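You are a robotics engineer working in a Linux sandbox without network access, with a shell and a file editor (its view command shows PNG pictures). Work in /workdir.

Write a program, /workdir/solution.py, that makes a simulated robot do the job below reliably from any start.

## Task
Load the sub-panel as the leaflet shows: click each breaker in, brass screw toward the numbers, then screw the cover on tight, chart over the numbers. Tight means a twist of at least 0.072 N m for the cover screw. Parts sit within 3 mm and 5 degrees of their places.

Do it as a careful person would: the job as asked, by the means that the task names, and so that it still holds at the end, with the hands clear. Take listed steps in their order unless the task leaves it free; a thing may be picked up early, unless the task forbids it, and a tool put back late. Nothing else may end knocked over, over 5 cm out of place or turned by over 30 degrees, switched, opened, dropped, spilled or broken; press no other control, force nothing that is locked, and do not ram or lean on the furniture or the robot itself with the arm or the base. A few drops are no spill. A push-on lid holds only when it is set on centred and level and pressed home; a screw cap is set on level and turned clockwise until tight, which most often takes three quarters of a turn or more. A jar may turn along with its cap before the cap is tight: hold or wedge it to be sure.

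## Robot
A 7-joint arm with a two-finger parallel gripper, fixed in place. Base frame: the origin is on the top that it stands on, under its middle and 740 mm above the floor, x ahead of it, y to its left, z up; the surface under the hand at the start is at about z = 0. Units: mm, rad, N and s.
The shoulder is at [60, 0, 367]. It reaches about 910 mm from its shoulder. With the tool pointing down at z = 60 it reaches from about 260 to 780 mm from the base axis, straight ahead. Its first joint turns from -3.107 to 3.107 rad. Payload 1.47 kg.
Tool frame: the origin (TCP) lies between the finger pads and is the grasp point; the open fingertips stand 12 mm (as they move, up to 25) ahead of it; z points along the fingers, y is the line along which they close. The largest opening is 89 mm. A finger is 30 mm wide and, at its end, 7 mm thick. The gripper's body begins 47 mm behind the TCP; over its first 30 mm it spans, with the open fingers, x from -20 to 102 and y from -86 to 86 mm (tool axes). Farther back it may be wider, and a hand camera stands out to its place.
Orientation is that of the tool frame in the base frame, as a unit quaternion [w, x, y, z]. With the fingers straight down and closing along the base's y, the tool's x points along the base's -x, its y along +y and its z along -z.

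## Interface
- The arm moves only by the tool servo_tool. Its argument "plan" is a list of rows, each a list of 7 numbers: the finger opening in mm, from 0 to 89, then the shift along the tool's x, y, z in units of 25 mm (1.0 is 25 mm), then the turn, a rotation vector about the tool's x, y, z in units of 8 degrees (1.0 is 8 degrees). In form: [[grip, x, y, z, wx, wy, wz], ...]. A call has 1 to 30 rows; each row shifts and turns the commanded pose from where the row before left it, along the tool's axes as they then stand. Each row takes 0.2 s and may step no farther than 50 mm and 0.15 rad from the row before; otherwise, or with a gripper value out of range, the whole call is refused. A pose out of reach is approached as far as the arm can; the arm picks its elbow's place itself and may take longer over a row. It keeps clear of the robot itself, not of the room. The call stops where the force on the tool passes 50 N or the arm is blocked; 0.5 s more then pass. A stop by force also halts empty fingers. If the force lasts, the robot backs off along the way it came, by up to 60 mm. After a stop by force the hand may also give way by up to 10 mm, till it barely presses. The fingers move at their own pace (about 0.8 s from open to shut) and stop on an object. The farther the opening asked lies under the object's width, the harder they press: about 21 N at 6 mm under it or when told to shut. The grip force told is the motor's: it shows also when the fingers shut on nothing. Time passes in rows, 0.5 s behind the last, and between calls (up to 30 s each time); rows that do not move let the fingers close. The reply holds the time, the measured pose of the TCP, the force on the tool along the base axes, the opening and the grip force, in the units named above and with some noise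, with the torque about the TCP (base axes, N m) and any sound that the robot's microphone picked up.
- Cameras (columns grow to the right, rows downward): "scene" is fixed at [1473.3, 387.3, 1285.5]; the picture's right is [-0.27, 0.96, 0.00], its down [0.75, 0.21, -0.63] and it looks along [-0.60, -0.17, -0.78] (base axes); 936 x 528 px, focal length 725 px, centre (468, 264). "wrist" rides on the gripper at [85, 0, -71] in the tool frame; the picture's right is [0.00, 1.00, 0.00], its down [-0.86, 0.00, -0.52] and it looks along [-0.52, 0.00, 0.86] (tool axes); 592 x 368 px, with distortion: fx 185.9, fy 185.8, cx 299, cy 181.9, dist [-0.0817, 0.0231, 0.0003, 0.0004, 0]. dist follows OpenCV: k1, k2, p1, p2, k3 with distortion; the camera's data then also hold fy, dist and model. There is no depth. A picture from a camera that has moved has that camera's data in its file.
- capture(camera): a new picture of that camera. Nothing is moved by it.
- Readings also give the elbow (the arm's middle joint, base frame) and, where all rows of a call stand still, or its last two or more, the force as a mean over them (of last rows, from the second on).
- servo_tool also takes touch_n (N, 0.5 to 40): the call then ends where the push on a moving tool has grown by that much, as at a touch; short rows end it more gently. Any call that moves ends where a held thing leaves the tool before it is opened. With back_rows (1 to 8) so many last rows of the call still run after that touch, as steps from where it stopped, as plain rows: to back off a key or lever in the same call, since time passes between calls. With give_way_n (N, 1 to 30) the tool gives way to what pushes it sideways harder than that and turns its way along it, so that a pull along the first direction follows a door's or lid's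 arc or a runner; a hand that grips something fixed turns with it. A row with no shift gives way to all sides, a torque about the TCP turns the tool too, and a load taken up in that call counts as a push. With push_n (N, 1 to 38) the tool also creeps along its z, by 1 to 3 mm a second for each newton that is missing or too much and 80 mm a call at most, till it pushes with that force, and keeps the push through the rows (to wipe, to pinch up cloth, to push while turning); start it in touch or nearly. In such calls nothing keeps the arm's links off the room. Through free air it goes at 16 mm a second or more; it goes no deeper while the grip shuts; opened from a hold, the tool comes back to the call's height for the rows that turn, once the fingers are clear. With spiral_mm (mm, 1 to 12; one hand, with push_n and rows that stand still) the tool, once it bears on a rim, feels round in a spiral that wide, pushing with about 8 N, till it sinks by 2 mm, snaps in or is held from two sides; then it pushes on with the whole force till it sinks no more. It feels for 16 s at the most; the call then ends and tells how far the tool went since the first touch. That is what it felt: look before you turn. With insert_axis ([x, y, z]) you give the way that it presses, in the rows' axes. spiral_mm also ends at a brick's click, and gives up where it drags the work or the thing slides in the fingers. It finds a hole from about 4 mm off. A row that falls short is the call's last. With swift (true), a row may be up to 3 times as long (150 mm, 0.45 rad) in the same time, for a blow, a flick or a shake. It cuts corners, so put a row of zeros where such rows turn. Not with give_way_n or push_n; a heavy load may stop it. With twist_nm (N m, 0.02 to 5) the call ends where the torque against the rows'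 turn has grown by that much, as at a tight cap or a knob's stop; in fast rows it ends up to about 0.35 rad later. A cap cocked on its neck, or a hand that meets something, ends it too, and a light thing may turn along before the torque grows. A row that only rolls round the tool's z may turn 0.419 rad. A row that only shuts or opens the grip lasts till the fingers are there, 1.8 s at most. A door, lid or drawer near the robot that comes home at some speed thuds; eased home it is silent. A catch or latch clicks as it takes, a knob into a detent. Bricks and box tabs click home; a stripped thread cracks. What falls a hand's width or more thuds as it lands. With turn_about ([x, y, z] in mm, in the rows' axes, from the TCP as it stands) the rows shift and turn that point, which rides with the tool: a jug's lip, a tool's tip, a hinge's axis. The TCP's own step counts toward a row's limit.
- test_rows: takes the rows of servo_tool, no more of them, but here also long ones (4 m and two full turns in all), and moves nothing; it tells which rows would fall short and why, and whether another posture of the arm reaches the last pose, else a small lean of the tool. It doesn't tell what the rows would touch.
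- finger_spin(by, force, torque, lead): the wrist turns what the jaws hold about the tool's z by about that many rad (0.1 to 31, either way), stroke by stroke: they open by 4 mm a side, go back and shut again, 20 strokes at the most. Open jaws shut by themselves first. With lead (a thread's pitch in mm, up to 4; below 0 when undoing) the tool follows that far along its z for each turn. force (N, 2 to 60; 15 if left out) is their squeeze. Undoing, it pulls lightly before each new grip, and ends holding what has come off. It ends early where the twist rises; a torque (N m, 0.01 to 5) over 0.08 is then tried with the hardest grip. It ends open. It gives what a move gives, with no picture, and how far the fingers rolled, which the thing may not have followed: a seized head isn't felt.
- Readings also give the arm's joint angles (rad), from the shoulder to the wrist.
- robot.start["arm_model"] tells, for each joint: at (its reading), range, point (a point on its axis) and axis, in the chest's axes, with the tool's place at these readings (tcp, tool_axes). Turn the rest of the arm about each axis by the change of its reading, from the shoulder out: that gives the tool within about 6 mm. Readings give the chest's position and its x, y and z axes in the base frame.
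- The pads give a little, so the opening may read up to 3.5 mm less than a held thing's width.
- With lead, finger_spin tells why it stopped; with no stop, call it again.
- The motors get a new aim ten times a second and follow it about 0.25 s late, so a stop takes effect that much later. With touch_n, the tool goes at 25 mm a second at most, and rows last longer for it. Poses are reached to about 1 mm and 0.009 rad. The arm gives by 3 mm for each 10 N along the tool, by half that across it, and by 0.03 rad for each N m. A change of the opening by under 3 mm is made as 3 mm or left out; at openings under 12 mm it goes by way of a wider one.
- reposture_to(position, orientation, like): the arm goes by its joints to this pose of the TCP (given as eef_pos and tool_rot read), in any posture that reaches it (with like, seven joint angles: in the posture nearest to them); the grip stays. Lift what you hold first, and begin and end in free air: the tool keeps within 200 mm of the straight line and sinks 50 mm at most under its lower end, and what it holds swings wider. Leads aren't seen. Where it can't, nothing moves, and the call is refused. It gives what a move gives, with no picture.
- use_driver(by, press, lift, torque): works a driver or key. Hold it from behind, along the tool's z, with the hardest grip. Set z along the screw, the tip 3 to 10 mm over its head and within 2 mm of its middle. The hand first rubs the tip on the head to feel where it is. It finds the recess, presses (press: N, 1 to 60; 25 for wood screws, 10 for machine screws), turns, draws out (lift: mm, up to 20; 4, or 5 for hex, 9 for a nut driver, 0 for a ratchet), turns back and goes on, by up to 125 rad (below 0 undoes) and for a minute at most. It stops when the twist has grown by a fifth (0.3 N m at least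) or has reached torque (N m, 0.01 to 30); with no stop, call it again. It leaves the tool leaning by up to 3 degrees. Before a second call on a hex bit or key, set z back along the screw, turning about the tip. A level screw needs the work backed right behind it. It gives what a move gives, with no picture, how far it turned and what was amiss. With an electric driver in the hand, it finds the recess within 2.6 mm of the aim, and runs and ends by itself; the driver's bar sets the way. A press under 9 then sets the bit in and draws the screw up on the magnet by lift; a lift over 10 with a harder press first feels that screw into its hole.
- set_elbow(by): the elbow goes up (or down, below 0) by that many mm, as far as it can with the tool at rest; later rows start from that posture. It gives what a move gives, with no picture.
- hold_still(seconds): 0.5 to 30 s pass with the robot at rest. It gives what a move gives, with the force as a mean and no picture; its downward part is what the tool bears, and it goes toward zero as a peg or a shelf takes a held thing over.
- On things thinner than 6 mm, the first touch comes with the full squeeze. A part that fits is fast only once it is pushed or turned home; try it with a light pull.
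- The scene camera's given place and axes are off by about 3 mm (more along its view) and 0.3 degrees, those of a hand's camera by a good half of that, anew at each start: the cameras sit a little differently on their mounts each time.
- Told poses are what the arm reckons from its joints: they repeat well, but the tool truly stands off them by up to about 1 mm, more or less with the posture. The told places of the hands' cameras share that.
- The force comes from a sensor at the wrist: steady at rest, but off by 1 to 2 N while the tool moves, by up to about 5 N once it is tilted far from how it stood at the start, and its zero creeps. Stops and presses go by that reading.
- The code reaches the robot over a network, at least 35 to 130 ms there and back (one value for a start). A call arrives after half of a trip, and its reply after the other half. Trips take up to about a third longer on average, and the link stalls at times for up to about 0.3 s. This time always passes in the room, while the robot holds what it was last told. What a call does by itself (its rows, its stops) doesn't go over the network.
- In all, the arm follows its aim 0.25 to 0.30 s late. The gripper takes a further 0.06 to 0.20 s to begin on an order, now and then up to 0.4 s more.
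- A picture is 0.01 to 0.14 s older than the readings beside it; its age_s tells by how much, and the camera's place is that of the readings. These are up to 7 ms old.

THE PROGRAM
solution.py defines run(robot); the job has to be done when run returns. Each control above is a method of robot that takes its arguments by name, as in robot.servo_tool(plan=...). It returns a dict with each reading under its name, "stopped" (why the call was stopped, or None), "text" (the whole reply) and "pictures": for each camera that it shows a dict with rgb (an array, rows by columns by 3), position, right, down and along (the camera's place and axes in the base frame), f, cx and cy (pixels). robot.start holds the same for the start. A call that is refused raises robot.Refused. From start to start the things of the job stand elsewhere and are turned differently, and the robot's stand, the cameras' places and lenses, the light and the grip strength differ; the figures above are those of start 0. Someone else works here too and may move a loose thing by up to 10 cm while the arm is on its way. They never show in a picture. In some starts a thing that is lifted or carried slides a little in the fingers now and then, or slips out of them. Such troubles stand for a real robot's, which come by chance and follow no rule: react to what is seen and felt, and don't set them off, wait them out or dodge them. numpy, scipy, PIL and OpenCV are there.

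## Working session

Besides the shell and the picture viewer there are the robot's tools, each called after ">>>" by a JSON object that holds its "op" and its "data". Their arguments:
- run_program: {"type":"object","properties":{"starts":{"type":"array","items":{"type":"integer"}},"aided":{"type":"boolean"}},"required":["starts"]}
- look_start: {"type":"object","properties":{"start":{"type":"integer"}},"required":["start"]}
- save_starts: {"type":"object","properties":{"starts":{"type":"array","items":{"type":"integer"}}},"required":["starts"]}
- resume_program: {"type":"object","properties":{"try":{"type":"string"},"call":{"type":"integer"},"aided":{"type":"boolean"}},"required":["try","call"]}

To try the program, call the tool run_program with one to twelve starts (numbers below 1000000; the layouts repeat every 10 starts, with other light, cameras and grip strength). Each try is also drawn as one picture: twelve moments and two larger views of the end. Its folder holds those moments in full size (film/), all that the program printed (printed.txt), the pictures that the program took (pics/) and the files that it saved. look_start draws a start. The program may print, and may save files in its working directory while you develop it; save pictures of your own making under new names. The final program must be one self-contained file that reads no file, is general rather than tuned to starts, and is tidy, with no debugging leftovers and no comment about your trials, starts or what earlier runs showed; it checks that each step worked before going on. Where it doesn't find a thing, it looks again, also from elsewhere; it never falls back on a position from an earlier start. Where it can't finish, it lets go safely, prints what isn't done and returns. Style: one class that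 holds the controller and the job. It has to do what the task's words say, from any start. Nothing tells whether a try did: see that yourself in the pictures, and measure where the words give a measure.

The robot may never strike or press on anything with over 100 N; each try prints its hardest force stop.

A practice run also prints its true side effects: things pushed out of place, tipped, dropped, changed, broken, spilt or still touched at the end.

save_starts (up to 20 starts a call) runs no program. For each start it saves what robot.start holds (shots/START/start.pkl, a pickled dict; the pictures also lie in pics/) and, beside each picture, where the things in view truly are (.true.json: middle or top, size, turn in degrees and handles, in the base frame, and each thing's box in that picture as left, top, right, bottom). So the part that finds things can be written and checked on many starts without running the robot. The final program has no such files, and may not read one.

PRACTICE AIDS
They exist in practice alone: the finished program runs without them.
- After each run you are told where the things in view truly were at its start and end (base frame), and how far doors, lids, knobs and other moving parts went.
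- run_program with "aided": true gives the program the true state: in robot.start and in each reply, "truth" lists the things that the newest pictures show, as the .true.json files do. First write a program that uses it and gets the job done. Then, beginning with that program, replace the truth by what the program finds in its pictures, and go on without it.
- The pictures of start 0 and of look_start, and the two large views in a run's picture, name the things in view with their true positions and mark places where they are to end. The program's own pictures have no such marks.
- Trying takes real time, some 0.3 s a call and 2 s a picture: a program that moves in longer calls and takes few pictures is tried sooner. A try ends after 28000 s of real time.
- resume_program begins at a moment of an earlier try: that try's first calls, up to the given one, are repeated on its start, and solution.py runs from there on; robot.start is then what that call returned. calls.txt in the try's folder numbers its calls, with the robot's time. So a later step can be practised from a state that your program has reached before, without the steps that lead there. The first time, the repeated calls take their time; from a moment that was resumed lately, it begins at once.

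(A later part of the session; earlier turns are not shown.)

```bash
cd /workdir/runs/036_start78; cut -c1-200 log.txt | sed -n '220,300p'; sed -n '838,856p' trace.txt | cut -c1-420
```

```text
875 t1319 again 0.7 [0.4  0.27 0.  ]
875 t1319 again 0.85 [-2.78 -0.78  1.39]
875 t1319 breakers 0 of 0
881 t1332 head -1.03
886 t1338 screw 0.71 [489.5 324. ] 32.94
911 t1368 specks [   0.93  342.    102.      0.9   -20.   -248.      0.84  496.    328.      0.84    4.   -278.      0.83   44.   -318.      0.82   20.   -294.      0.81  226.     24.      0.8   480. 
915 t1375 screw 0.92 [346.5 102.5] -150.59
918 t1382 screw 0.89 [346.  102.5] -148.24
923 t1390 felt -0.3
925 t1393 carry True 20.0 31 0.0 0.0 122.93
929 t1398 insert [ 0.75  0.64 -0.17] [-0.42  1.14  0.02  2.21 -1.09 -1.48 -0.2 ] 8.7
931 t1402 probe [ 0.15  0.18 -3.13] 8.7
938 t1410 probe [ 0.15  0.58 -3.23] 8.7
945 t1417 probe [-0.55 -0.62 -3.23] 8.7
949 t1422 probe [ 0.85  1.28 -3.13] 8.7
956 t1430 probe [ 0.25 -0.82 -3.33] 8.7
963 t1437 probe [-1.05  0.98 -2.93] 8.7
970 t1444 probe [ 1.35  0.58 -3.33] 8.7
977 t1451 probe [ 0.15  2.58 -1.73] 8.7
984 t1459 probe [ 0.05 -1.82 -3.13] 8.7
991 t1466 probe [-1.15  1.38 -3.03] 8.7
998 t1474 probe [-0.85 -0.62 -2.93] 8.7
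1005 t1482 probe [ 2.25  0.78 -7.13] 8.7
1017 t1497 head 7.47
1017 t1497 CHECKPOINT 1017 stage 15
1024 t1507 head 8.03
1030 t1513 grip 8.7 [ 1.3 -2.2 -0.5]
1032 t1576 spin 18.5 7 None [-0.68 -2.34  2.33]
1040 t1587 head 5.83
1043 t1591 grip 8.7 [ 2.3 -0.8 -0.9]
1045 t1673 spin 18.68 8 the twist at the wrist rose to the torque asked for [-0.68 -2.64 -0.37]
1052 t1683 head 3.43
1052 t1683 CHECKPOINT 1052 stage 16
1059 t1691 head 7.47
1066 t1698 grip 8.7 [ 2.6  0.2 -0.9]
1068 t1761 spin 14.33 7 None [ 1.9  -1.34  2.77]
1076 t1771 head 5.57
1080 t1776 grip 8.7 [ 1.5 -2.9 -0.8]
1082 t1847 spin 19.55 7 None [ 3.   -1.64  0.17]
1090 t1858 head 3.17
1096 t1865 grip 8.7 [ 1.1 -2.5 -1. ]
1098 t1879 spin 1.33 2 None [ 1.6  -1.94 -0.23]
1106 t1890 head 3.17
1106 t1890 CHECKPOINT 1106 stage 17
1110 t1898 driver 0.73 [-1.77 -1.48 -0.15] [ 655.54 -138.26   14.98]
1122 t1913 took 33.3 [ 0.9   0.   -0.44]
1123 t1916 carry True 24.0 74 0.0 0.91 250.56
1134 t1942 recess 2 0.54 [ 1.73 -0.    2.4 ]
1154 t1969 twists 136.0 0.02 [-0.05 -0.4  -1.94] [ 0.    0.01  0.03  0.01  0.02  0.08 -0.03 -0.01 -0.03  0.    0.01 -0.05 -0.07 -0.07 -0.11 -0.07 -0.07 -0.08] [683.56 187.09  68.25] None
1156 t1972 carry True 0.0 43 0.0 0.6 251.1
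1184 t2034 recess 11 -0.4 [-0.65 -8.27  2.2 ]
1194 t2045 twists 44.0 -0.01 [-0.01 -0.31 -2.26] [ 0.    0.   -0.01  0.06  0.1   0.14  0.17  0.17] [681.27 186.64  69.47] None
1197 t2050 CHECKPOINT 1197 stage 18
1197 t2050 carry True 0.0 31 0.0 1.14 261.24
1203 t2068 recess 0 -0.65 [0.53 0.87 2.5 ]
1226 t2099 twists 160.0 -0.0 [ 0.17 -0.19 -2.09] [ 0.    0.02  0.01  0.    0.01 -0.02  0.02  0.01 -0.    0.03  0.01  0.03  0.02 -0.    0.01 -0.01 -0.01 -0.01 -0.02 -0.01 -0.03] [553.56  52.35  70.11] 
1228 t2103 carry True 0.0 71 0.0 0.43 256.84
1236 t2132 recess 0 0.1 [ 0.64 -0.68  0.9 ]
1245 t2142 twists 40.0 -0.03 [ 0.21 -0.01 -2.37] [0.   0.03 0.02 0.06 0.14 0.19 0.19] [550.53  54.59  69.88] None
1248 t2146 CHECKPOINT 1248 stage 19
1248 t2146 carry True 0.0 43 35.0 0.93 247.25
1253 t2159 down -5.36
1259 t2166 driver 0.8 [ 0.4  -3.53  0.01] [ 656.3  -140.83   14.98]
1259 t2166 CHECKPOINT 1259 stage 20
1268 t2179 press 114.57 [ 0.01 -0.48  1.  ] 6
1271 t2184 pressed [ 0.01 -0.68 -0.3 ] 7
1281 t2196 press 89.11 [ 0.45 -0.35  0.8 ] 7
1284 t2200 pressed [ 0.35  0.15 -0.3 ] 8
1292 t2211 press 63.65 [-0.32  0.09 -0.3 ] 8
1295 t2216 pressed [-0.22  0.09 -0.3 ] 8
1305 t2228 press 38.19 [-0.08 -0.78 -0.2 ] 8
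1308 t2233 pressed [-0.08 -0.68 -0.3 ] 8
1318 t2245 press 12.73 [-0.44 -0.44 -0.3 ] 8
1321 t2250 pressed [-0.54 -0.74 -0.3 ] 8
1330 t2261 press -12.73 [-0.2 -0.1 -0.4] 8
1333 t2266 pressed [-0.1 -0.2 -0.3] 8
1343 t2277 press -38.19 [ 0.34 -0.67  1.2 ] 8
1346 t2282 pressed [ 0.14 -0.77  0.  ] 9
1356 t2293 press -63.65 [-0.62  0.27  1.1 ] 9
1359 t2298 pressed [-0.82  0.27 -0.2 ] 10
1366 t2307 END 1151.09 105.99
838 servo_tool {'plan': (8, [0.0, 0.0, 6.0], 22.0), 'touch_n': 2} t=1274.4 eef_pos=[359.7, 112.2, 25.0] ft_force=[-0.5, -0.6, -0.1] torque=[0.1, -0.06, 0.0] opening=22.5 stopped=stopped in row 6: the force on the tool changed by as much as was asked; the commanded pose now lies on the row's line, as far along as the tool got
839 servo_tool {'plan': (1, [0.0, 0.0, 0.0], 0.0)} t=1275.6 eef_pos=[359.6, 112.2, 24.9] ft_force=[-0.3, -0.6, -0.4] torque=[0.09, -0.05, 0.0] opening=8.7
840 servo_tool {'plan': (2, [-0.0, 0.1, -20.0], 0.0)} t=1277.3 eef_pos=[358.6, 111.9, 44.5] ft_force=[-0.3, -0.3, -0.3] torque=[0.05, -0.04, -0.01] opening=8.7
841 reposture_to {} t=1278.8 eef_pos=[411.5, 92.4, 59.4] ft_force=[-0.1, -0.5, -0.5] torque=[0.09, -0.05, 0.0] opening=8.7
842 reposture_to {} t=1280.1 eef_pos=[458.5, 72.6, 96.3] ft_force=[-0.6, 0.2, 0.1] torque=[-0.01, -0.07, -0.08] opening=8.7
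843 reposture_to {} t=1281.2 eef_pos=[500.1, 54.7, 106.8] ft_force=[-0.3, -0.6, -0.8] torque=[0.13, -0.12, -0.01] opening=8.7
844 reposture_to {} t=1282.5 eef_pos=[490.3, 68.9, 91.6] ft_force=[-0.1, -6.7, 1.0] torque=[0.44, -0.13, 0.34] opening=8.7 heard=pop, pop, pop, pop, pop, pop, pop, pop stopped=the force on the tool passed its limit at 75 N (the readings are from after the stop); the commanded pose is now the measured one
845 hold_still {'seconds': 0.5} t=1283.6 eef_pos=[489.3, 75.1, 91.7] ft_force=[-0.5, 0.5, 1.7] torque=[0.17, -0.11, -0.02] opening=8.7 heard=snap, snap, snap, snap
846 servo_tool {'plan': (2, [18.3, 1.4, -8.0], 0.0)} t=1284.9 eef_pos=[489.2, 74.5, 110.8] ft_force=[-0.4, -0.6, -0.8] torque=[0.14, -0.13, -0.02] opening=8.7
847 hold_still {'seconds': 0.5} t=1286.0 eef_pos=[489.2, 74.6, 110.6] ft_force=[-0.4, -0.6, -0.9] torque=[0.14, -0.13, -0.02] opening=8.7
848 reposture_to {} t=1287.2 eef_pos=[453.6, 87.5, 103.8] ft_force=[-0.2, -0.3, -0.5] torque=[0.09, -0.07, -0.01] opening=8.7
849 reposture_to {} t=1288.6 eef_pos=[406.3, 102.0, 68.2] ft_force=[-0.6, -0.5, -0.5] torque=[0.09, -0.1, -0.01] opening=8.7
850 reposture_to {} t=1289.9 eef_pos=[359.8, 111.6, 49.9] ft_force=[0.0, -0.7, -0.4] torque=[0.1, 0.0, -0.01] opening=8.7
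851 servo_tool {'plan': (1, [0.0, 0.0, 0.0], 0.0)} t=1290.7 eef_pos=[359.9, 111.7, 49.9] ft_force=[-0.1, -0.6, -0.7] torque=[0.09, -0.02, -0.01] opening=8.7
852 servo_tool {'plan': (2, [0.0, -0.1, 15.0], 0.0), 'touch_n': 4} t=1291.9 eef_pos=[359.8, 111.3, 34.7] ft_force=[-0.2, -0.6, -0.7] torque=[0.09, -0.03, 0.0] opening=8.7
853 servo_tool {'plan': (10, [0.0, -0.1, 15.0], 0.0), 'touch_n': 2.5} t=1294.2 eef_pos=[359.5, 112.3, 24.7] ft_force=[-0.5, -0.5, -0.1] torque=[0.09, -0.06, 0.0] opening=8.7 stopped=stopped in row 9: the force on the tool changed by as much as was asked; the commanded pose now lies on the row's line, as far along as the tool got
854 servo_tool {'plan': (1, [0.0, 0.0, 0.0], 22.0)} t=1295.4 eef_pos=[359.6, 112.2, 25.0] ft_force=[-0.1, -1.2, 0.6] torque=[0.1, -0.04, 0.0] opening=21.6
855 servo_tool {'plan': (4, [0.0, -0.0, -45.0], 22.0)} t=1296.8 eef_pos=[359.3, 111.5, 70.3] ft_force=[-0.2, -0.5, -0.6] torque=[0.07, -0.02, -0.01] opening=21.9
856 reposture_to {} t=1299.4 eef_pos=[399.7, -200.8, 208.7] ft_force=[-0.3, -0.6, -0.7] torque=[0.09, -0.05, 0.0] opening=21.9
```

```bash
cd /workdir/src; cat a_head.py a2_image.py a3_class.py b_motion.py
```

```text
"""Loads the sub-panel: clicks the breakers in, lays the cover on and screws it tight.

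Lengths are in mm and angles in rad. A pose is a 4 x 4 matrix in the base frame; a box is a row
(x0, x1, y0, y1, z0, z1) in the frame of the thing that it belongs to.
"""
from contextlib import suppress
from itertools import product
from types import SimpleNamespace

import cv2
import numpy as np
from scipy.ndimage import gaussian_filter1d
from scipy.spatial.transform import Rotation

X, Y, Z = np.eye(3)
DEG = np.pi / 180

# The robot: its first joint's axis, the camera in the tool frame, and its own stand.
BASE = np.array([60.0, 0, 0])
SHOULDER, WRIST, REACH = np.array([60.0, 0, 367]), np.array([0, 0, -199.0]), 727.0
EYE, GAZE = np.array([85.0, 0, -71]), np.array([-0.34, 0, 0.94])
SENSOR = np.array([0, 0, -140.0])
STAND = [(-137, 140, -132, 218, 68, 102), (-100, 100, -100, 100, 0, 68),
         (5, 118, -58, 58, 100, 420), (-150, -60, 120, 210, 100, 1200)]

RUN_UP = 45.0
TIGHT = 0.16  # N m; the job asks for 0.072 at least.

# Table frame: x along it, away from the robot. Walls stand behind the robot and the leaflet.
TABLE = (-620, 620, -370, 370, 0, 0)
WALLS = [(-1000, -845, -2000, 2000, 0, 2000), (-1000, 2000, 470, 600, 0, 2000)]

# Panel frame: x from slot 1 to slot 10, the numbers on the -y side, z up from the table.
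ORDER = "red yellow yellow blue red blue yellow blue red blue".split()
SLOTS = (np.arange(10) - 4.5) * 25.46
FLOOR, RIM, LUG = 17.0, 66.0, 93.3
PANEL = [(-165, 165, -105, -103, 0, RIM), (-165, 165, 103, 105, 0, RIM),
         (-165, -163, -105, 105, 0, RIM), (163, 165, -105, 105, 0, RIM),
         (-11, 11, -105, -82, 50, RIM), (-11, 11, 82, 105, 50, RIM),
         (-165, 165, -105, 105, 0, 2), (-133, 133, -62, 70, 0, 15),
         (-133, 133, -43, -39, 0, 24), (-133, 133, 39, 43, 0, 24)]

# Breaker frame: as the panel's when seated, from the middle of its foot. Body, head, toggle.
BREAKER = [(-12, 12, -37.5, 37.5, 0, 46), (-12.3, 12.3, -21, 21, 46, 63), (-4.5, 4.5, 2.5, 11.5, 63, 73)]

# Cover frame: as the panel's when screwed on, from the middle of its upper face.
KNOB = 149.0
COVER = [(-168, 168, -108, -22, -2, 0), (-168, 168, 22, 108, -2, 0), (-168, -127.5, -23, 23, -2, 0),
         (127.5, 168, -23, 23, -2, 0), (-160, -138, -11, 11, 0, 24), (138, 160, -11, 11, 0, 24)]

# Leaflet frame: x along the board's lower edge, y up the leaning board, z out of its face.
LEAFLET = [(-212, 212, 0, 306, -60, 0), (-212, 212, 30, 235, -115, -60), (-212, 212, 60, 165, -170, -115)]

# Screw frame: x toward the tip, from the middle of the head.
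SCREW = [(-2, 2, -4.5, 4.5, -4.5, 4.5), (2, 16, -2.5, 2.5, -2.5, 2.5)]

# Driver frame: x toward the tip, from the middle of the handle.
TIP = 159.0
DRIVER = [(-46, 61, -17, 17, -16, 16), (61, TIP, -3, 3, -3, 3)]


def unit(vector):
    return np.asarray(vector, float) / np.linalg.norm(vector, axis=-1, keepdims=True)


def shift(*offset):
    pose = np.eye(4)
    pose[:3, 3] = np.ravel(offset)
    return pose


def turn(rotation_vector):
    pose = np.eye(4)
    pose[:3, :3] = Rotation.from_rotvec(rotation_vector).as_matrix()
    return pose


def flat(position, heading):
    """A pose with z up and x toward the heading."""
    return shift(position) @ turn(Z * heading)


def downward(position, heading, lean=0.0):
    """A tool pose: camera toward the heading, fingers down and leaning toward that side."""
    return flat(position, heading) @ turn(X * np.pi) @ turn(Y * lean)


def carry(pose, points):
    """Points given in the frame of a pose (or of each of many poses), in the outer frame."""
    points = np.asarray(points, float)
    origin = pose[..., :3, 3] if points.ndim == 1 else pose[..., None, :3, 3]
    return points @ np.swapaxes(pose[..., :3, :3], -1, -2) + origin


def inverse(pose):
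    return np.linalg.inv(pose)


def bearing(vector):
    return np.arctan2(np.asarray(vector)[..., 1], np.asarray(vector)[..., 0])


def angle_between(first, second):
    return Rotation.from_matrix(first[:3, :3].T @ second[:3, :3]).magnitude()


def fingertip(opening):
    """How far the fingertips stand ahead of the TCP."""
    return float(np.interp(opening, [0, 8, 20, 30, 45, 60, 75, 89],
                           [24.2, 25, 25.3, 24.9, 23.8, 21.3, 17.2, 12.2]))


def finger_balls(opening):
    """Balls (x, y, z, radius) that fill the finger on the tool's +y side; the blade comes first."""
    y, z = opening / 2, fingertip(opening)
    blade = [(side * (15 - radius), y + radius, z - back, radius)
             for back, radius in ((3.5, 3.5), (13, 4.4), (24, 5.7), (35, 7)) for side in (-1, 0, 1)]
    links = [(x, y + out, z - back, 9) for out, back in ((11, 46), (25, 61)) for x in (-6, 6)]
    return np.array(blade + links + [(0, 45 + 0.33 * opening, -48 - 0.25 * opening, 12)])


def hand_balls(opening):
    """Balls that fill the whole hand; the first 18 are the ends of the two blades."""
    left = finger_balls(opening)
    right = left * [1, -1, 1, 1]
    body = [(0, -30, -67, 21), (0, 0, -67, 21), (0, 30, -67, 21), (0, -15, -105, 37),
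            (0, 15, -105, 37), (0, 0, -140, 44), (92, 0, -82, 19), (68, 0, -106, 9),
            (48, 0, -126, 9), (-42, 0, -106, 19), (-42, 0, -124, 19), (0, 0, -180, 46),
            (0, 0, -215, 46), (0, 0, -247, 50)]
    return np.vstack([left[:9], right[:9], left[9:], right[9:], body])


def box_balls(boxes, radius, pose=np.eye(4)):
    """Balls that roughly fill the boxes of a thing in that pose."""
    balls = []
    for box in np.reshape(boxes, (-1, 3, 2)):
        inset = min(radius, *(box[:, 1] - box[:, 0]) / 2)
        steps = [np.linspace(low + inset, high - inset, int(np.ceil((high - low) / (2 * radius))))
                 for low, high in box]
        balls += [(*carry(pose, point), inset) for point in product(*steps)]
    return np.array(balls)


def ramp(values, low, high):
    return np.clip((values - low) / (high - low), 0, 1)


def sample(image, pixels):
    """The image's values at (column, row) places; nought outside it."""
    grid = np.float32(pixels).reshape(-1, pixels.shape[-2], 2)
    values = cv2.remap(image, grid, None, cv2.INTER_LINEAR)
    return values.reshape(pixels.shape[:-1] + image.shape[2:])


def hues(rgb):
    """For each colour that matters, how much each pixel of a balanced picture has it (0 to 1)."""
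    logs = np.log(cv2.GaussianBlur(rgb, (0, 0), 0.7) + 0.035)
    first, second = logs[..., 0] - logs[..., 1], logs[..., 1] - logs[..., 2]
    warmth, level = first + second, logs.mean(axis=2)
    red, yellow = ramp(first - second, 0.25, 0.5), ramp(second - first, 0.25, 0.5)
    blue = ramp(-warmth, 0.3, 0.6)
    orange = ramp(first - 0.35 * second, 0.17, 0.25) * (1 - red)
    plain = 1 - ramp(np.abs(warmth), 0.2, 0.38)
    wood = ramp(warmth, 0.25, 0.42) * (1 - red) * (1 - yellow) * (1 - orange)
    around = cv2.GaussianBlur(np.dstack([warmth * wood, level * wood, wood]), (0, 0), 9) + 1e-6
    duller, darker = (around[..., i] / around[..., 2] - now for i, now in enumerate((warmth, level)))
    return {"red": red, "yellow": yellow, "blue": blue, "orange": orange, "plain": plain, "wood": wood,
            "black": plain * ramp(-level, 0.6, 1.0), "grey": plain * ramp(level, -1.2, -0.8),
            "white": plain * ramp(level, -0.55, -0.1),
            "speck": ramp(np.hypot(2.4 * np.maximum(duller, 0), 1.3 * darker), 0.1, 0.7)}


def corners(boxes):
    return np.array([point for box in np.reshape(boxes, (-1, 3, 2)) for point in product(*box)])


def hidden(eye, points, pose, boxes):
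    """Which of the points lie behind the boxes, as seen from the eye."""
    start = carry(inverse(pose), eye)
    rays = carry(inverse(pose), points) - start + 1e-9
    walls = np.reshape(boxes, (-1, 1, 3, 2)) + [0.3, -0.3]
    shares = (walls - start[:, None]) / rays[..., None]
    enter, leave = shares.min(axis=3).max(axis=2), shares.max(axis=3).min(axis=2)
    return ((enter < leave) & (leave < 1) & (leave > 0)).any(axis=0)


def outline(parts, eye, spacing):
    """Points on the outlines of painted boxes, with the ways along and inward, and the tint."""
    rows = [np.zeros((0, 12))]
    for paint, box in parts:
        box = np.reshape(box, (3, 2)).astype(float)
        facing = np.column_stack([eye < box[:, 0], eye > box[:, 1]])
        for axis, i, j in product(range(3), range(2), range(2)):
            second, third = (axis + 1) % 3, (axis + 2) % 3
            low, high = box[axis] + [2, -2]
            if high > low and facing[second, i] != facing[third, j]:
                points = np.zeros((int((high - low) / spacing) + 2, 3))
                points[:, axis] = np.linspace(low, high, len(points))
                points[:, second], points[:, third] = box[second, i], box[third, j]
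                rest = np.tile([*np.eye(3)[axis], *TINTS[paint]], (len(points), 1))
                rows.append(np.hstack([points, unit(box.mean(axis=1) - points), rest]))
    return np.hsplit(np.vstack(rows), 4)


def nudge(frame, change):
    """The motion that shifts along and turns about the axes of a frame."""
    return frame @ shift(change[:3]) @ turn(change[3:]) @ inverse(frame)


# A breaker's frame in that of its pattern, for each way that it can rest; the leaflet's likewise.
RESTS = {"lying": shift(-32, 0, 12.2) @ turn(Y * np.pi / 2), "upright": np.eye(4),
         "on end": shift(-32, 0, 37.5) @ turn(Y * np.pi / 2) @ turn(Z * np.pi / 2)}
SCREW_REST, DRIVER_REST = shift(0, 0, 4.4) @ turn(Y * 9.5 * DEG), shift(0, 0, 15) @ turn(Y * 4 * DEG)
BOARD = shift(0, -96, 0) @ turn(X * np.pi / 3)
BREAKER_CORNERS = corners(BREAKER)
NEAR_EDGES = np.array([[(a, b) for a in range(8) for b in range(a) if a ^ b in (1, 2, 4) and far not in (a, b)]
                       for far in range(8)])


def grip_pose(point, toward, closing):
    """A tool pose at a point, with the fingers toward one way and closing along another."""
    pose = shift(point)
    pose[:3, :3] = np.transpose([np.cross(closing, toward), closing, toward])
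    return pose


def breaker_grips():
    """Ways to hold a breaker, in its frame; the first two are those that seat it.

    By the head's ends, the fingers keep off the table, the shoulders and a seated neighbour.
    """
    grips = []
    for angle, side, way in product(np.array([0, 20, 30, 40, 50, 60, 75, 90, 105, 120]) * DEG, (1, -1), (1, -1)):
        toward = -np.array([side * np.sin(angle), 0, np.cos(angle)])
        past = 25 * max(-np.cos(angle) / max(np.sin(angle), 0.1), 0)
        tips = np.array([side * (15 * abs(np.cos(angle)) - 11), 0, 48 + 15 * np.sin(angle) + past])
        grips.append(SimpleNamespace(pose=grip_pose(tips - 23.8 * toward, toward, way * Y),
                                     opening=56, width=42, cost=angle / 3))
    for angle, side, way in product(np.array([35, 55, 90, 110, 130, 145]) * DEG, (1, -1), (1, -1)):
        toward = -np.array([side * np.sin(angle), 0, np.cos(angle)])
        tips = np.array([side * (15 * abs(np.cos(angle)) - 8), 0, 23 - 6 * np.cos(angle)])
        grips.append(SimpleNamespace(pose=grip_pose(tips - 17.2 * toward, toward, way * Y),
                                     opening=86, width=75, cost=0.8))
    for angle, way in product(np.array([-145, -120, -90, -55, -35, 0, 35, 55, 90, 120, 145, 180]) * DEG, (1, -1)):
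        toward = -np.array([0, np.sin(angle), np.cos(angle)])
        grips.append(SimpleNamespace(pose=grip_pose([0, 15 * np.sin(angle), 42 if abs(angle) < 1.6 else 10], toward, way * X),
                                     opening=42, width=25, cost=0.5))
    for angle, end, side, way in product(np.array([0, 30]) * DEG, *[(1, -1)] * 3):
        toward = -np.array([side * np.cos(angle), end * np.sin(angle), 0])
        tips = np.array([side * (15 * np.sin(angle) - 8.5), end * (23.5 + 15 * np.cos(angle)), 23.25])
        grips.append(SimpleNamespace(pose=grip_pose(tips - 23.5 * toward, toward, way * Z),
                                     opening=60, width=46.5, cost=1.5 + angle))
    return grips


def strip_grips():
    """Ways to lift the cover, in its frame: by the two edges of a strip beside the window."""
    grips = []
    for side, x, lean, way in product((1, -1), (0, -25, 25), np.arange(-30, 31, 10) * DEG, (1, -1)):
        toward = np.array([np.sin(lean), 0, -np.cos(lean)])
        tips = np.array([x, 65 * side, 15 * abs(np.sin(lean)) - 11.5])
        grips.append(SimpleNamespace(pose=grip_pose(tips - 12.2 * toward, toward, way * Y), opening=89,
                                     width=86, cost=abs(x) / 50 + 2 * abs(lean)))
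    return grips


def knob_grips():
    """Ways to hold a knob of the cover, which serve to slide it but not to lift it."""
    grips = []
    for end, heading, lean in product((1, -1), np.arange(18) * 20 * DEG, np.arange(6) * 12 * DEG):
        tips = flat([end * KNOB, 0, 4], heading) @ downward(np.sin(lean) * np.array([12, 0, 15]), 0, lean)
        grips.append(SimpleNamespace(pose=tips @ shift(-25.2 * Z), opening=42, width=22, cost=2 * lean))
    return grips


def screw_grips():
    """Ways to pinch a lying screw, in its frame; the first leaves the shank free to go in a hole."""
    rows = [(np.array([-10, 0, 0.0]), -Z, Y, 9, 0)]
    for (middle, closing, width), lean, way in product(((0, Y, 9), (7, X, 18.5)), np.arange(-3, 4) * 18 * DEG, (1, -1)):
        along = np.cross(closing, Z)
        toward, edge = along * np.sin(lean) - Z * np.cos(lean), along * np.cos(lean) + Z * np.sin(lean)
        corner = middle * X - along * 4 * np.sign(lean) * np.cos(2 * lean)
        rows.append((corner + 15 * np.sign(lean) * edge, toward, way * closing, width, width / 9 + abs(lean)))
    return [SimpleNamespace(pose=inverse(SCREW_REST) @ grip_pose(tips + 2.5 * Z - 25.2 * toward, toward, closing),
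                            opening=width + 13, width=width, cost=cost)
            for tips, toward, closing, width, cost in rows]


def driver_grips():
    """Ways to take the lying driver from behind, in its frame."""
    grips = []
    for lean, x in product(np.array([60, 52, 44]) * DEG, (29, 22)):
        toward = X * np.sin(lean) - Z * np.cos(lean)
        pose = grip_pose(np.array([x, 0, 1.5 + 15 * np.sin(lean)]) - 24.7 * toward, toward, -Y)
        grips.append(SimpleNamespace(pose=inverse(DRIVER_REST) @ pose, opening=48, width=33.5,
                                     cost=8 * (60 * DEG - lean) + (29 - x) / 14))
    return grips


def shift_grips():
    """Ways to pinch the driver's handle or shaft from above, leaning away from what stands by."""
    grips = []
    for (x, width), roll, pitch, way in product(((8, 33.5), (82, 6.4)), np.arange(-3, 4) * 7 * DEG,
                                                np.arange(-2, 3) * 15 * DEG, (1, -1)):
        frame = shift(carry(DRIVER_REST, x * X)) @ turn(X * roll) @ turn(Y * pitch)
        depth = (frame[2, 3] - 1.5 - (width / 2 + 12) * abs(frame[2, 1]) - 15 * abs(frame[2, 0])) / frame[2, 2]
        pose = frame @ grip_pose((25 - min(depth, 10)) * Z, -Z, way * Y)
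        grips.append(SimpleNamespace(pose=inverse(DRIVER_REST) @ pose, opening=width + 11, width=width,
< truncated lines 309-415 >
... wrist flipped or straight, a joint near its stop."""
        room = np.minimum(joints - self.limits[:, 0], self.limits[:, 1] - joints)
        straight = np.exp(-(joints[:, 5] / 0.3) ** 2) * (0.4 + np.abs(joints[:, 4]))
        return (1.5 * np.abs(joints[:, 2]) + 0.5 * np.clip(np.abs(joints[:, 4]) - 1.6, 0, None)
                + straight + 3 * np.clip(0.25 - room, 0, None).sum(axis=1))

    def postures(self, poses, near=None):
        """The best posture for each pose and its cost, which is infinite where there is none."""
        poses = np.reshape(poses, (-1, 4, 4))
        weight = 0.15 if near is None and not self.held else 0.4
        near = self.joints if near is None else near
        wrists = [(0, 1.0), (1.5, 1.1), (-1.5, 1.1), (0, -0.6), (2.8, 0.6), (-2.8, 0.6)]
        goals = np.repeat(poses, len(wrists), axis=0)
        seeds = np.tile([(0, 0.5, 0, 1.9, roll, bend, 0) for roll, bend in wrists], (len(poses), 1))
        seeds[:, 0] = bearing(carry(goals, -247 * Z) - BASE)
        left = np.swapaxes(self.forward(seeds)[0], 1, 2)[:, :3, :3] @ goals[:, :3, :3]
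        seeds[:, 6] = np.arctan2(left[:, 1, 0] - left[:, 0, 1], left[:, 0, 0] + left[:, 1, 1])
        joints, reached = self.solve(goals, seeds, wrap=True)
        cost = self.strain(joints) + weight * np.abs(joints - near).sum(axis=1)
        cost[~reached | (self.arm_room(joints) < 5)] = np.inf
        best = np.arange(len(poses)) * len(wrists) + cost.reshape(len(poses), -1).argmin(axis=1)
        return joints[best], cost[best]

    def obstacles(self, without=()):
        """Everything known to stand in the room, as (pose, boxes)."""
        things = [self.panel, self.leaflet, self.cover, self.driver, *self.breakers]
        return [(np.eye(4), [box]) for box in STAND] + [
            (thing.pose, thing.boxes) for thing in things
            if thing and not any(thing is other for other in (self.held, *without))]

    def distance(self, points, without=()):
        """How far the points are from the nearest obstacle, the table aside."""
        least = np.full(points.shape[:-1], np.inf)
        for pose, boxes in self.obstacles(without) + self.walls:
            local = (points - pose[:3, 3]) @ pose[:3, :3]
            for box in np.reshape(boxes, (-1, 3, 2)):
                outside = np.maximum(np.maximum(box[:, 0] - local, local - box[:, 1]), 0)
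                least = np.minimum(least, np.einsum("...i,...i", outside, outside))
        return np.sqrt(least)

    def hand_room(self, poses, opening, without=(), load=None):
        """The least gap round the hand and its load. Only blades and load may near the table."""
        hand = hand_balls(opening)
        balls = hand if load is None else np.vstack([hand, load])
        centres = carry(np.reshape(poses, (-1, 4, 4)), balls[:, :3])
        gaps = self.distance(centres, without) - balls[:, 3]
        above = centres[:, 18:len(hand), 2] - hand[18:, 3]
        return np.minimum(gaps.min(axis=1), above.min(axis=1))

    def arm_room(self, joints):
        """The least gap round the wrist and the forearm."""
        _, points, axes = self.forward(joints)
        centres = points[:, 4, None] - np.array([0, 70, 140, 210, 280])[:, None] * axes[:, 4, None]
        gaps = np.minimum(self.distance(centres), centres[..., 2]) - [58, 50, 46, 46, 50]
        return gaps.min(axis=1)

    # ------------------------------------------------------------------------------------ motion

    def note(self, reply):
        self.reply = reply
        self.pose = shift(reply["eef_pos"])
        self.pose[:3, :3] = Rotation.from_quat(np.roll(reply["tool_rot"], -1)).as_matrix()
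        self.joints = np.array(reply["joint angles"], float)
        self.opening = float(reply["opening"])
        return self.listen(reply)

    def listen(self, reply):
        """Keeps count of the breakers that are fast: one snaps as it takes and pops as it lets go."""
        sounds = str(reply.get("heard"))
        self.clicked += sounds.count("snap") - sounds.count("pop")
        return reply

    def rows(self, start, goal, step, swing):
        """Even rows along the straight way from one pose to another."""
        way = goal[:3, 3] - start[:3, 3]
        spin = Rotation.from_matrix(start[:3, :3].T @ goal[:3, :3]).as_rotvec()
        count = int(np.ceil(max(np.linalg.norm(way) / step, np.linalg.norm(spin) / swing, 1)))
        return [[self.grip, *(way @ (start @ turn(spin * i / count))[:3, :3] / count / 25).tolist(),
                 *(spin / count / (8 * DEG)).tolist()] for i in range(count)]

    def move(self, *goals, step=40.0, swing=0.13, touch=None):
        """Goes straight through the goals. With touch, tells whether a touch ended the move."""
        start, plan = self.aim, []
        for before, goal in zip((start, *goals), goals):
            plan += self.rows(before, goal, step, swing)
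        options = {"touch_n": touch} if touch else {}
        for first in range(0, len(plan), 30):
            reply = self.note(self.robot.servo_tool(plan=plan[first:first + 30], **options))
            if reply["stopped"]:
                self.aim = self.pose.copy()
                if touch and "as much as was asked" in reply["stopped"]:
                    return True
                raise Setback(f"the arm was stopped: {reply['stopped']}")
        self.aim = goals[-1].copy()
        if np.linalg.norm(self.pose[:3, 3] - self.aim[:3, 3]) > 3:
            self.rest()
            if np.linalg.norm(self.pose[:3, 3] - self.aim[:3, 3]) > 8:
                self.aim = self.pose.copy()
                raise Unreachable("the arm fell short")
        return False

    def settle(self, goal, within=0.45, step=40.0):
        """Moves to the goal and takes out what the readings show to be left, short of pushing aside."""
        free = np.array(self.reply["ft_force"][:2])
        self.move(goal, step=step)
        for _ in range(4):
            there = np.linalg.norm(self.pose[:3, 3] - goal[:3, 3]) < within and angle_between(self.pose, goal) < 0.007
            if there or np.linalg.norm(self.reply["ft_force"][:2] - free) > 1.2:
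                break
            self.aim = self.pose.copy()
            self.move(goal)

    def draw_back(self, far=RUN_UP, touch=None):
        """Draws the hand back along the fingers, or straight up where the arm cannot do that."""
        with suppress(Unreachable):
            if not self.move(self.aim @ shift(-far * Z), step=15, touch=touch):
                return
        self.move(shift(far * Z) @ self.aim, step=15, touch=touch)

    def rest(self, seconds=0.5):
        """Stands still; gives the mean force on the tool."""
        return np.array(self.note(self.robot.hold_still(seconds=seconds))["mean force"])

        self.grip = float(opening)
        self.note(self.robot.servo_tool(plan=[[self.grip, 0, 0, 0, 0, 0, 0]]))

    def press(self, force, axis=Z, rows=4, **options):
        """Pushes along an axis of the tool with that force."""
        reply = self.note(self.robot.servo_tool(
            plan=[[self.grip, 0, 0, 0, 0, 0, 0]] * rows, push_n=float(force),
            insert_axis=unit(axis).tolist(), **options))
        self.aim = self.pose.copy()
        if not reply["stopped"]:
            self.aim = self.pose @ shift(unit(axis) * 0.3 * force)
        return reply

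    def plumb(self):
        """The way, in the tool's axes, to push straight down: the arm gives outward under load."""
        return unit(-Z - 0.5 * unit((self.pose[:3, 3] - BASE) * [1, 1, 0])) @ self.pose[:3, :3]

    def sweep(self, start, goal, count=2):
        """Postures along the straight way in joint space."""
        return np.linspace(start, goal, max(int(np.abs(goal - start).max() / 0.05) + 2, count))

    def low_route(self, goal, joints, without):
        """Postures along a way that keeps the load low and over the table; None if there is none."""
        middle = self.load[:, :3].mean(axis=0)
        start, end = carry(self.pose, middle), carry(goal, middle)
        seeds = self.sweep(self.joints, joints, int(np.linalg.norm(end - start) / 12) + 2)
        shares, rises, ways = np.linspace(0, 1, len(seeds)), np.arange(0, 300, 10.0), []
        for bulge in (0, -50, 50, -110, 110):
            line = start + np.outer(shares, end - start) + np.outer(
                np.sin(np.pi * shares) * bulge, unit(np.cross(Z, end - start + 1e-6 * X)))
            tools = self.forward(seeds)[0]
            tools[:, :3, 3] += line - carry(tools, middle)
            raised = np.array([shift(Z * rise) @ tools for rise in rises])
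            balls = np.vstack([hand_balls(self.opening), self.load])
            room = np.minimum(self.hand_room(raised, self.opening, without, self.load).reshape(len(rises), -1),
                              (carry(raised, balls[:, :3])[..., 2] - balls[:, 3]).min(axis=2))
            need = rises[np.logical_and.accumulate(room[::-1] > 13)[::-1].argmax(axis=0)]
            need[room[-1] <= 13] = rises[-1]
            steps = np.abs(np.arange(len(need)) - np.arange(len(need))[:, None])
            rise = (need - 9 * np.maximum(steps - 1, 0)).max(axis=1)
            tools[:, 2, 3] += rise
            way, reached = self.solve(tools, seeds, loose=True)
            shafts = all(room[rises <= rise[end], end].min() >= min(room[0, end] - 1.5, 2.5) for end in (0, -1))
            if (reached.all() and shafts and np.abs(np.diff(way, axis=0)).max() < 0.3
                    and self.arm_room(way).min() > 5
                    and self.hand_room(self.forward(way)[0], self.opening, without, self.load).min() > 6):
                edge = np.maximum(190 - self.inland(line), 30)
                ways.append((np.mean((line[:, 2] + rise) * edge) * (1 + abs(bulge) / 400), rise[0], way, rise[-1]))
        return min(ways, key=lambda row: row[0])[1:] if ways else None

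    def route(self, goal, joints, without):
        """Heights to rise by before and to sink by after a free swing to the goal, and its ends."""
        rises = np.array([0.0, 40, 80, 130, 190, 260, 340])
        ends = []
        for pose, seed in ((self.pose, self.joints), (goal, joints)):
            raised = np.array([shift(Z * rise) @ pose for rise in rises])
            found, reached = self.solve(raised, np.tile(seed, (len(rises), 1)))
            found[0], reached[0] = seed, True
            for room in (self.hand_room(raised, self.grip, without, self.load), self.arm_room(found)):
                reached &= np.logical_and.accumulate(room >= min(room[0] - 1, 2.5))
            ends.append(list(zip(rises[reached], found[reached])))
        pairs = sorted(product(*ends), key=lambda pair: pair[0][0] + pair[1][0])
        for gap, ((rise, first), (sink, last)) in product((18, 9), pairs):
            way = self.sweep(first, last)
            tools = self.forward(way)[0]
            lowest = carry(tools, np.vstack([hand_balls(self.grip), self.load])[:, :3])[..., 2].min()
            if (lowest > 20 and self.hand_room(tools, self.grip, without, self.load).min() > gap
                    and self.arm_room(way).min() > 5):
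                return rise, way, sink
        raise Unreachable("no free way there")

    def travel(self, goal, joints=None, without=()):
        """Takes the hand to a pose in free air, over whatever stands in between."""
        if joints is None:
            (joints,), (cost,) = self.postures(goal)
            if not np.isfinite(cost):
                raise Unreachable("a pose is out of reach")
        for _ in range(3):
            low = self.held and self.low_route(goal, joints, without)
            rise, way, sink = low or self.route(goal, joints, without)
            if rise:
                self.move(shift(Z * rise) @ self.aim, step=15 if self.held else 40)
            if np.abs(self.joints - way[0]).max() < 0.25 or low:
                break
        if self.held: self.log("carry", bool(low), rise, len(way), sink, np.abs(way[:, 5]).min(), self.forward(way)[0][:, 2, 3].max())
        tools = self.forward(way)[0]
        tools[-1] = shift(Z * sink) @ goal
        if low and np.abs(way[:, 5]).min() > 0.3:
            self.move(*tools[(len(tools) - 1) % 2::2])
        else:
            self.hop(way, tools)
        if sink:
            self.move(goal, step=15 if self.held else 40)

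    def keeps_to(self, joints, tools):
        """Whether a swing by the joints to that posture takes the hand through these poses."""
        swung = carry(self.forward(self.sweep(self.joints, joints, len(tools)))[0], [0 * Z, EYE]).reshape(-1, 6)
        places = carry(tools, [0 * Z, EYE]).reshape(-1, 6)
        shares = np.linspace(0, len(places) - 1, len(swung))
        places = np.transpose([np.interp(shares, np.arange(len(places)), column) for column in places.T])
        return (np.abs(places - swung).max() < 8
                and np.abs(places - np.linspace(places[0], places[-1], len(places)))[:, :3].max() < 45)

    def swing_to(self, pose, joints):
        """Goes to a pose by the joints; tells whether the robot agreed to."""
        try:
            reply = self.note(self.robot.reposture_to(
                position=pose[:3, 3].tolist(), like=joints.tolist(),
                orientation=np.roll(Rotation.from_matrix(pose[:3, :3]).as_quat(), 1).tolist()))
        except self.robot.Refused:
            return False
        self.aim = self.pose.copy() if reply["stopped"] else pose
        if reply["stopped"]:
            raise Setback(f"the arm was stopped: {reply['stopped']}")
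        return True

    def hop(self, way, tools):
        """Follows the postures by the joints, in as few swings as keep to the tool's way."""
        at = 0
        while at < len(way) - 1:
            end = next((end for end in range(len(way) - 1, at, -1)
                        if self.keeps_to(way[end], tools[at:end + 1])), None)
            if not (end and self.swing_to(tools[end], way[end])):
                self.log("no hop", at, end, len(way), self.joints - way[at])
                end = end or min(at + 4, len(way) - 1)
                self.move(*tools[at + 1:end + 1])
            at = end

    def jitter(self, count):
        """Costs by chance, so that a step that failed is not tried the same way again."""
        return self.random.random(count) * min(self.tries, 3) * 0.7

    def travel_best(self, poses, costs):
        """Travels to the one of the poses that costs least, its posture counted in."""
        order = np.argsort(costs)[:min(np.isfinite(costs).sum(), 90)]
        if len(order):
            joints, strain = self.postures(poses[order])
            for k in np.argsort(costs[order] + strain)[:min(np.isfinite(strain).sum(), 6)]:
                try:
                    self.travel(poses[order[k]], joints[k])
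                    return order[k]
                except Unreachable:
                    pass
        raise Unreachable("no pose for this is within reach")
```

```bash
cd /workdir/runs/036_start78; sed -n '838,848p' calls.txt | cut -c1-500; cat /workdir/dev/wrap.py; ls film | head -30; sed -n '920,930p' trace.txt | cut -c1-300;  sed -n '922,930p' calls.txt | cut -c1-500
```

```text
838 1274.4 s servo_tool
839 1275.6 s servo_tool
840 1277.3 s servo_tool
841 1278.8 s reposture_to
842 1280.1 s reposture_to
843 1281.2 s reposture_to
844 1282.5 s reposture_to
845 1283.6 s hold_still
846 1284.9 s servo_tool
847 1286.0 s hold_still
848 1287.2 s reposture_to


# ---- development wrapper ----
import pickle, base64, time, traceback
class Counter:
    def __init__(s, robot, start, n):
        s._r, s.start, s.n, s.Refused, s.caps, s.truth = robot, start, n, robot.Refused, 0, None
    def __getattr__(s, name):
        f = getattr(s._r, name)
        def call(**k):
            r = f(**k)
            s.n += 1
            print(s.n, name, {a: (b if a != 'plan' else (len(b), np.round(np.sum(b, 0)[1:4] * 25, 1).tolist(), b[-1][0])) for a, b in k.items() if a not in ('like', 'orientation', 'position')},
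                  *[f"{a}={r[a]}" for a in ('t', 'eef_pos', 'ft_force', 'torque', 'opening', 'heard', 'stopped') if r.get(a) is not None], file=CALLS, flush=True)
            if name == 'capture':
                s.caps += 1; s.truth = r.get('truth'); s.pic = r['pictures']
            return r
        return call
class Dev(SubPanelJob):
    def state(s): return {k: v for k, v in vars(s).items() if k not in ('robot', 'reply')}
    def checkpoint(s, count=None):
        if count is not None:
            if count < getattr(s, 'stage', s.filled + 1 if s.panel else 0): return 99
            s.stage = count
        pickle.dump((s.robot.n, s.state()), open(f'ck_{s.robot.n}.pkl', 'wb')); s.log('CHECKPOINT', s.robot.n, 'stage', count); return 0
    def snap(s):
        v = super().snap(); pic = dict(s.robot.pic['wrist']); pic['rgb'] = cv2.imencode('.png', np.asarray(pic['rgb']))[1]
        pickle.dump({'pic': pic, 'state': s.state(), 'truth': s.robot.truth}, open(f'v{s.robot.n:04d}.pkl', 'wb')); return v
    def log(s, *items):
        print(f"{s.robot.n} t{s.reply['t']:.0f}", *(np.round(i, 2) if isinstance(i, (float, list, np.ndarray)) else i for i in items), file=LOG, flush=True)
def run(robot):
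    global LOG, CALLS
    CALLS = open('trace.txt', 'w')
    LOG = open('log.txt', 'w'); np.set_printoptions(suppress=True, linewidth=200)
    n, state = pickle.loads(base64.b64decode(STATE)) if STATE else (0, None)
    start = robot.start
    if state:
        start = {**MODEL, **start}
        if 'eef_pos' not in start: start.update(robot.hold_still(seconds=0.5)); n += 1
    j = Dev(Counter(robot, start, n))
    if state: vars(j).update(state); j.note(start)
    if j.cover: j.cover.boxes = COVER
    t0 = time.time()
    try:
        globals().get('experiment', Dev.work)(j)
    except Exception:
        print(traceback.format_exc()[-200:]); j.log(traceback.format_exc())
    j.log('END', time.time() - t0, time.process_time())
    print('filled', j.filled, 'calls', j.robot.n)
00_0s.png
01_72s.png
02_138s.png
03_222s.png
04_342s.png
05_523s.png
06_804s.png
07_992s.png
08_1221s.png
09_1502s.png
10_1956s.png
11_2307s.png
920 reposture_to {} t=1385.5 eef_pos=[354.3, 107.0, 72.5] ft_force=[-0.3, -0.2, -0.4] torque=[0.03, -0.04, 0.0] opening=21.9
921 servo_tool {'plan': (4, [0.0, 0.0, 45.0], 22.0), 'touch_n': 5} t=1387.9 eef_pos=[354.9, 107.2, 27.5] ft_force=[-0.1, -0.5, -0.1] torque=[0.07, -0.01, 0.0] opening=21.9
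922 servo_tool {'plan': (1, [0.0, 0.0, 0.0], 22.0)} t=1388.7 eef_pos=[354.6, 107.2, 27.5] ft_force=[-0.2, -0.5, -0.2] torque=[0.07, -0.03, 0.0] opening=21.9
923 servo_tool {'plan': (8, [0.0, 0.0, 6.0], 22.0), 'touch_n': 2} t=1390.3 eef_pos=[354.5, 107.2, 24.9] ft_force=[0.0, -0.1, 0.2] torque=[0.03, -0.01, 0.0] opening=21.9 stopped=stopped in row 5: the force on the tool changed by as much as was asked; the commanded pose now lies on the row's line, as 
924 servo_tool {'plan': (1, [0.0, 0.0, 0.0], 0.0)} t=1391.5 eef_pos=[354.4, 107.2, 24.8] ft_force=[-0.2, -0.2, 0.0] torque=[0.03, -0.03, 0.0] opening=8.7
925 servo_tool {'plan': (2, [-0.0, -0.0, -20.0], 0.0)} t=1393.3 eef_pos=[354.6, 107.5, 45.3] ft_force=[-0.3, -0.5, -0.4] torque=[0.07, -0.04, -0.01] opening=8.7
926 reposture_to {} t=1394.8 eef_pos=[406.7, 89.9, 58.7] ft_force=[-0.4, -0.4, -0.4] torque=[0.06, -0.07, -0.01] opening=8.7
927 reposture_to {} t=1396.2 eef_pos=[461.0, 68.9, 99.2] ft_force=[-0.2, -0.2, -0.6] torque=[0.07, -0.08, -0.02] opening=8.7
928 reposture_to {} t=1397.4 eef_pos=[503.3, 52.2, 111.1] ft_force=[-0.2, -0.2, -0.4] torque=[0.06, -0.07, -0.04] opening=8.7
929 reposture_to {} t=1398.5 eef_pos=[535.0, 41.4, 123.1] ft_force=[-0.3, -0.2, -1.1] torque=[0.11, -0.14, -0.05] opening=8.7
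930 servo_tool {'plan': (3, [-21.2, -0.0, 3.6], 0.0)} t=1399.7 eef_pos=[534.5, 41.1, 101.3] ft_force=[-0.2, -0.3, -0.8] torque=[0.1, -0.12, -0.03] opening=8.7
922 1388.7 s servo_tool
923 1390.3 s servo_tool
924 1391.5 s servo_tool
925 1393.3 s servo_tool
926 1394.8 s reposture_to
927 1396.2 s reposture_to
928 1397.4 s reposture_to
929 1398.5 s reposture_to
930 1399.7 s servo_tool
```

```bash
cd /workdir/src; sed -n '/def shift_grips/,$p' a2_image.py | tail -n +12; cat a3_class.py; sed -n 1,50p b_motion.py
```

```text
GRIPS, STRIP_GRIPS, KNOB_GRIPS = breaker_grips(), strip_grips(), knob_grips()
SCREW_GRIPS, DRIVER_GRIPS, SHIFT_GRIPS = screw_grips(), driver_grips(), shift_grips()

# Offsets at which a hole or a recess is felt for, the nearest first.
PROBES = sorted((np.array([i + j / 2, j * 0.866, 0]) for i, j in product(range(-3, 4), repeat=2)),
                key=np.linalg.norm)[:37]


class Setback(Exception):
    """A step did not work."""


class Unreachable(Setback):
    """The arm has no way to a pose."""


class SubPanelJob:
    """The controller and the job."""

    def __init__(self, robot):
        self.robot = robot
        start = robot.start
        model = start["arm_model"]
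        chest = shift(start["chest position"])
        chest[:3, :3] = np.transpose(start["chest axes"])
        tool = shift(model["tcp"])
        tool[:3, :3] = Rotation.from_matrix(np.transpose(model["tool_axes"])).as_matrix()
        self.home = SimpleNamespace(
            joints=np.array(model["at"]), points=carry(chest, model["point"]),
            axes=unit(np.array(model["axis"]) @ chest[:3, :3].T), tool=chest @ tool)
        self.limits = np.array(model["range"]) + [0.1, -0.1]
        self.limits[1, 0] = -0.4
        self.clicked = 0
        self.note(start)
        self.aim = self.pose.copy()
        self.grip = float(start["opening"])
        self.held = None
        self.load = np.zeros((0, 4))
        self.mount = np.eye(4)
        self.whites = []
        self.panel = self.cover = self.leaflet = self.driver = self.table = None
        self.breakers = []
        self.walls = []
        self.filled = 0
        self.specks = []
        self.driver_places = []
        self.tries = 0
        self.shunned = []
        self.doubted = []
        self.random = np.random.default_rng(0)
    # ------------------------------------------------------------------ kinematics and clearance

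    def forward(self, joints):
        """Tool poses, joint points and joint axes for many postures."""
        count = len(joints)
        rotation, offset = np.tile(np.eye(3), (count, 1, 1)), np.zeros((count, 3))
        points, axes = np.zeros((count, 7, 3)), np.zeros((count, 7, 3))
        change = (joints - self.home.joints)[:, :, None, None]
        for i, (point, axis) in enumerate(zip(self.home.points, self.home.axes)):
            points[:, i], axes[:, i] = rotation @ point + offset, rotation @ axis
            cross = np.cross(np.eye(3), axis)
            rotation = rotation @ (np.eye(3) + np.sin(change[:, i]) * cross
                                   + (1 - np.cos(change[:, i])) * (cross @ cross))
            offset = points[:, i] - rotation @ point
        moved = np.tile(np.eye(4), (count, 1, 1))
        moved[:, :3, :3], moved[:, :3, 3] = rotation, offset
        return moved @ self.home.tool, points, axes

    def solve(self, poses, seeds, wrap=False, loose=False):
        """Postures near the seeds that reach the poses with the elbow high, and which ones do.

        With loose, the tool may lean a little where the wrist would else have to whirl.
        """
        weights = np.repeat([1 / 300, 0.15 if loose else 1], 3)
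        joints = np.array(seeds, float)
        miss = np.ones(len(joints))
        todo = np.arange(len(joints))
        for _ in range(45):
            tool, points, axes = self.forward(joints[todo])
            slant = poses[todo, :3, :3] @ np.swapaxes(tool[:, :3, :3], 1, 2)
            error = weights * np.hstack([poses[todo, :3, 3] - tool[:, :3, 3],
                                         Rotation.from_matrix(slant).as_rotvec()])
            miss[todo] = np.linalg.norm(error, axis=1)
            effect = weights * np.concatenate([np.cross(axes, tool[:, None, :3, 3] - points), axes], 2)
            pull = (effect @ error[..., None])[..., 0] - 1e-3 * loose * (joints - seeds)[todo]
            pull[:, 2] -= 2e-4 * joints[todo, 2]
            pinned = ((joints[todo] <= self.limits[:, 0]) & (pull < 0)
                      | (joints[todo] >= self.limits[:, 1]) & (pull > 0))
            damping = (2e-4 + 1e-3 * loose + 0.02 * miss[todo, None] ** 2 + 1e3 * pinned) + 2e-4 * np.eye(7)[2]
            normal = effect @ np.swapaxes(effect, 1, 2) + damping[..., None] * np.eye(7)
            step = np.linalg.solve(normal, pull[..., None])[..., 0]
            size = np.abs(step).max(axis=1)
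            moved = joints[todo] + step * np.minimum(1, 0.5 / (size + 1e-9))[:, None]
            if wrap:
                moved[:, 6] = (moved[:, 6] + np.pi) % (2 * np.pi) - np.pi
            joints[todo] = np.clip(moved, *self.limits.T)
            todo = todo[size > 2e-3]
            if not len(todo):
                break
        return joints, miss < (0.03 if loose else 3e-3)
```

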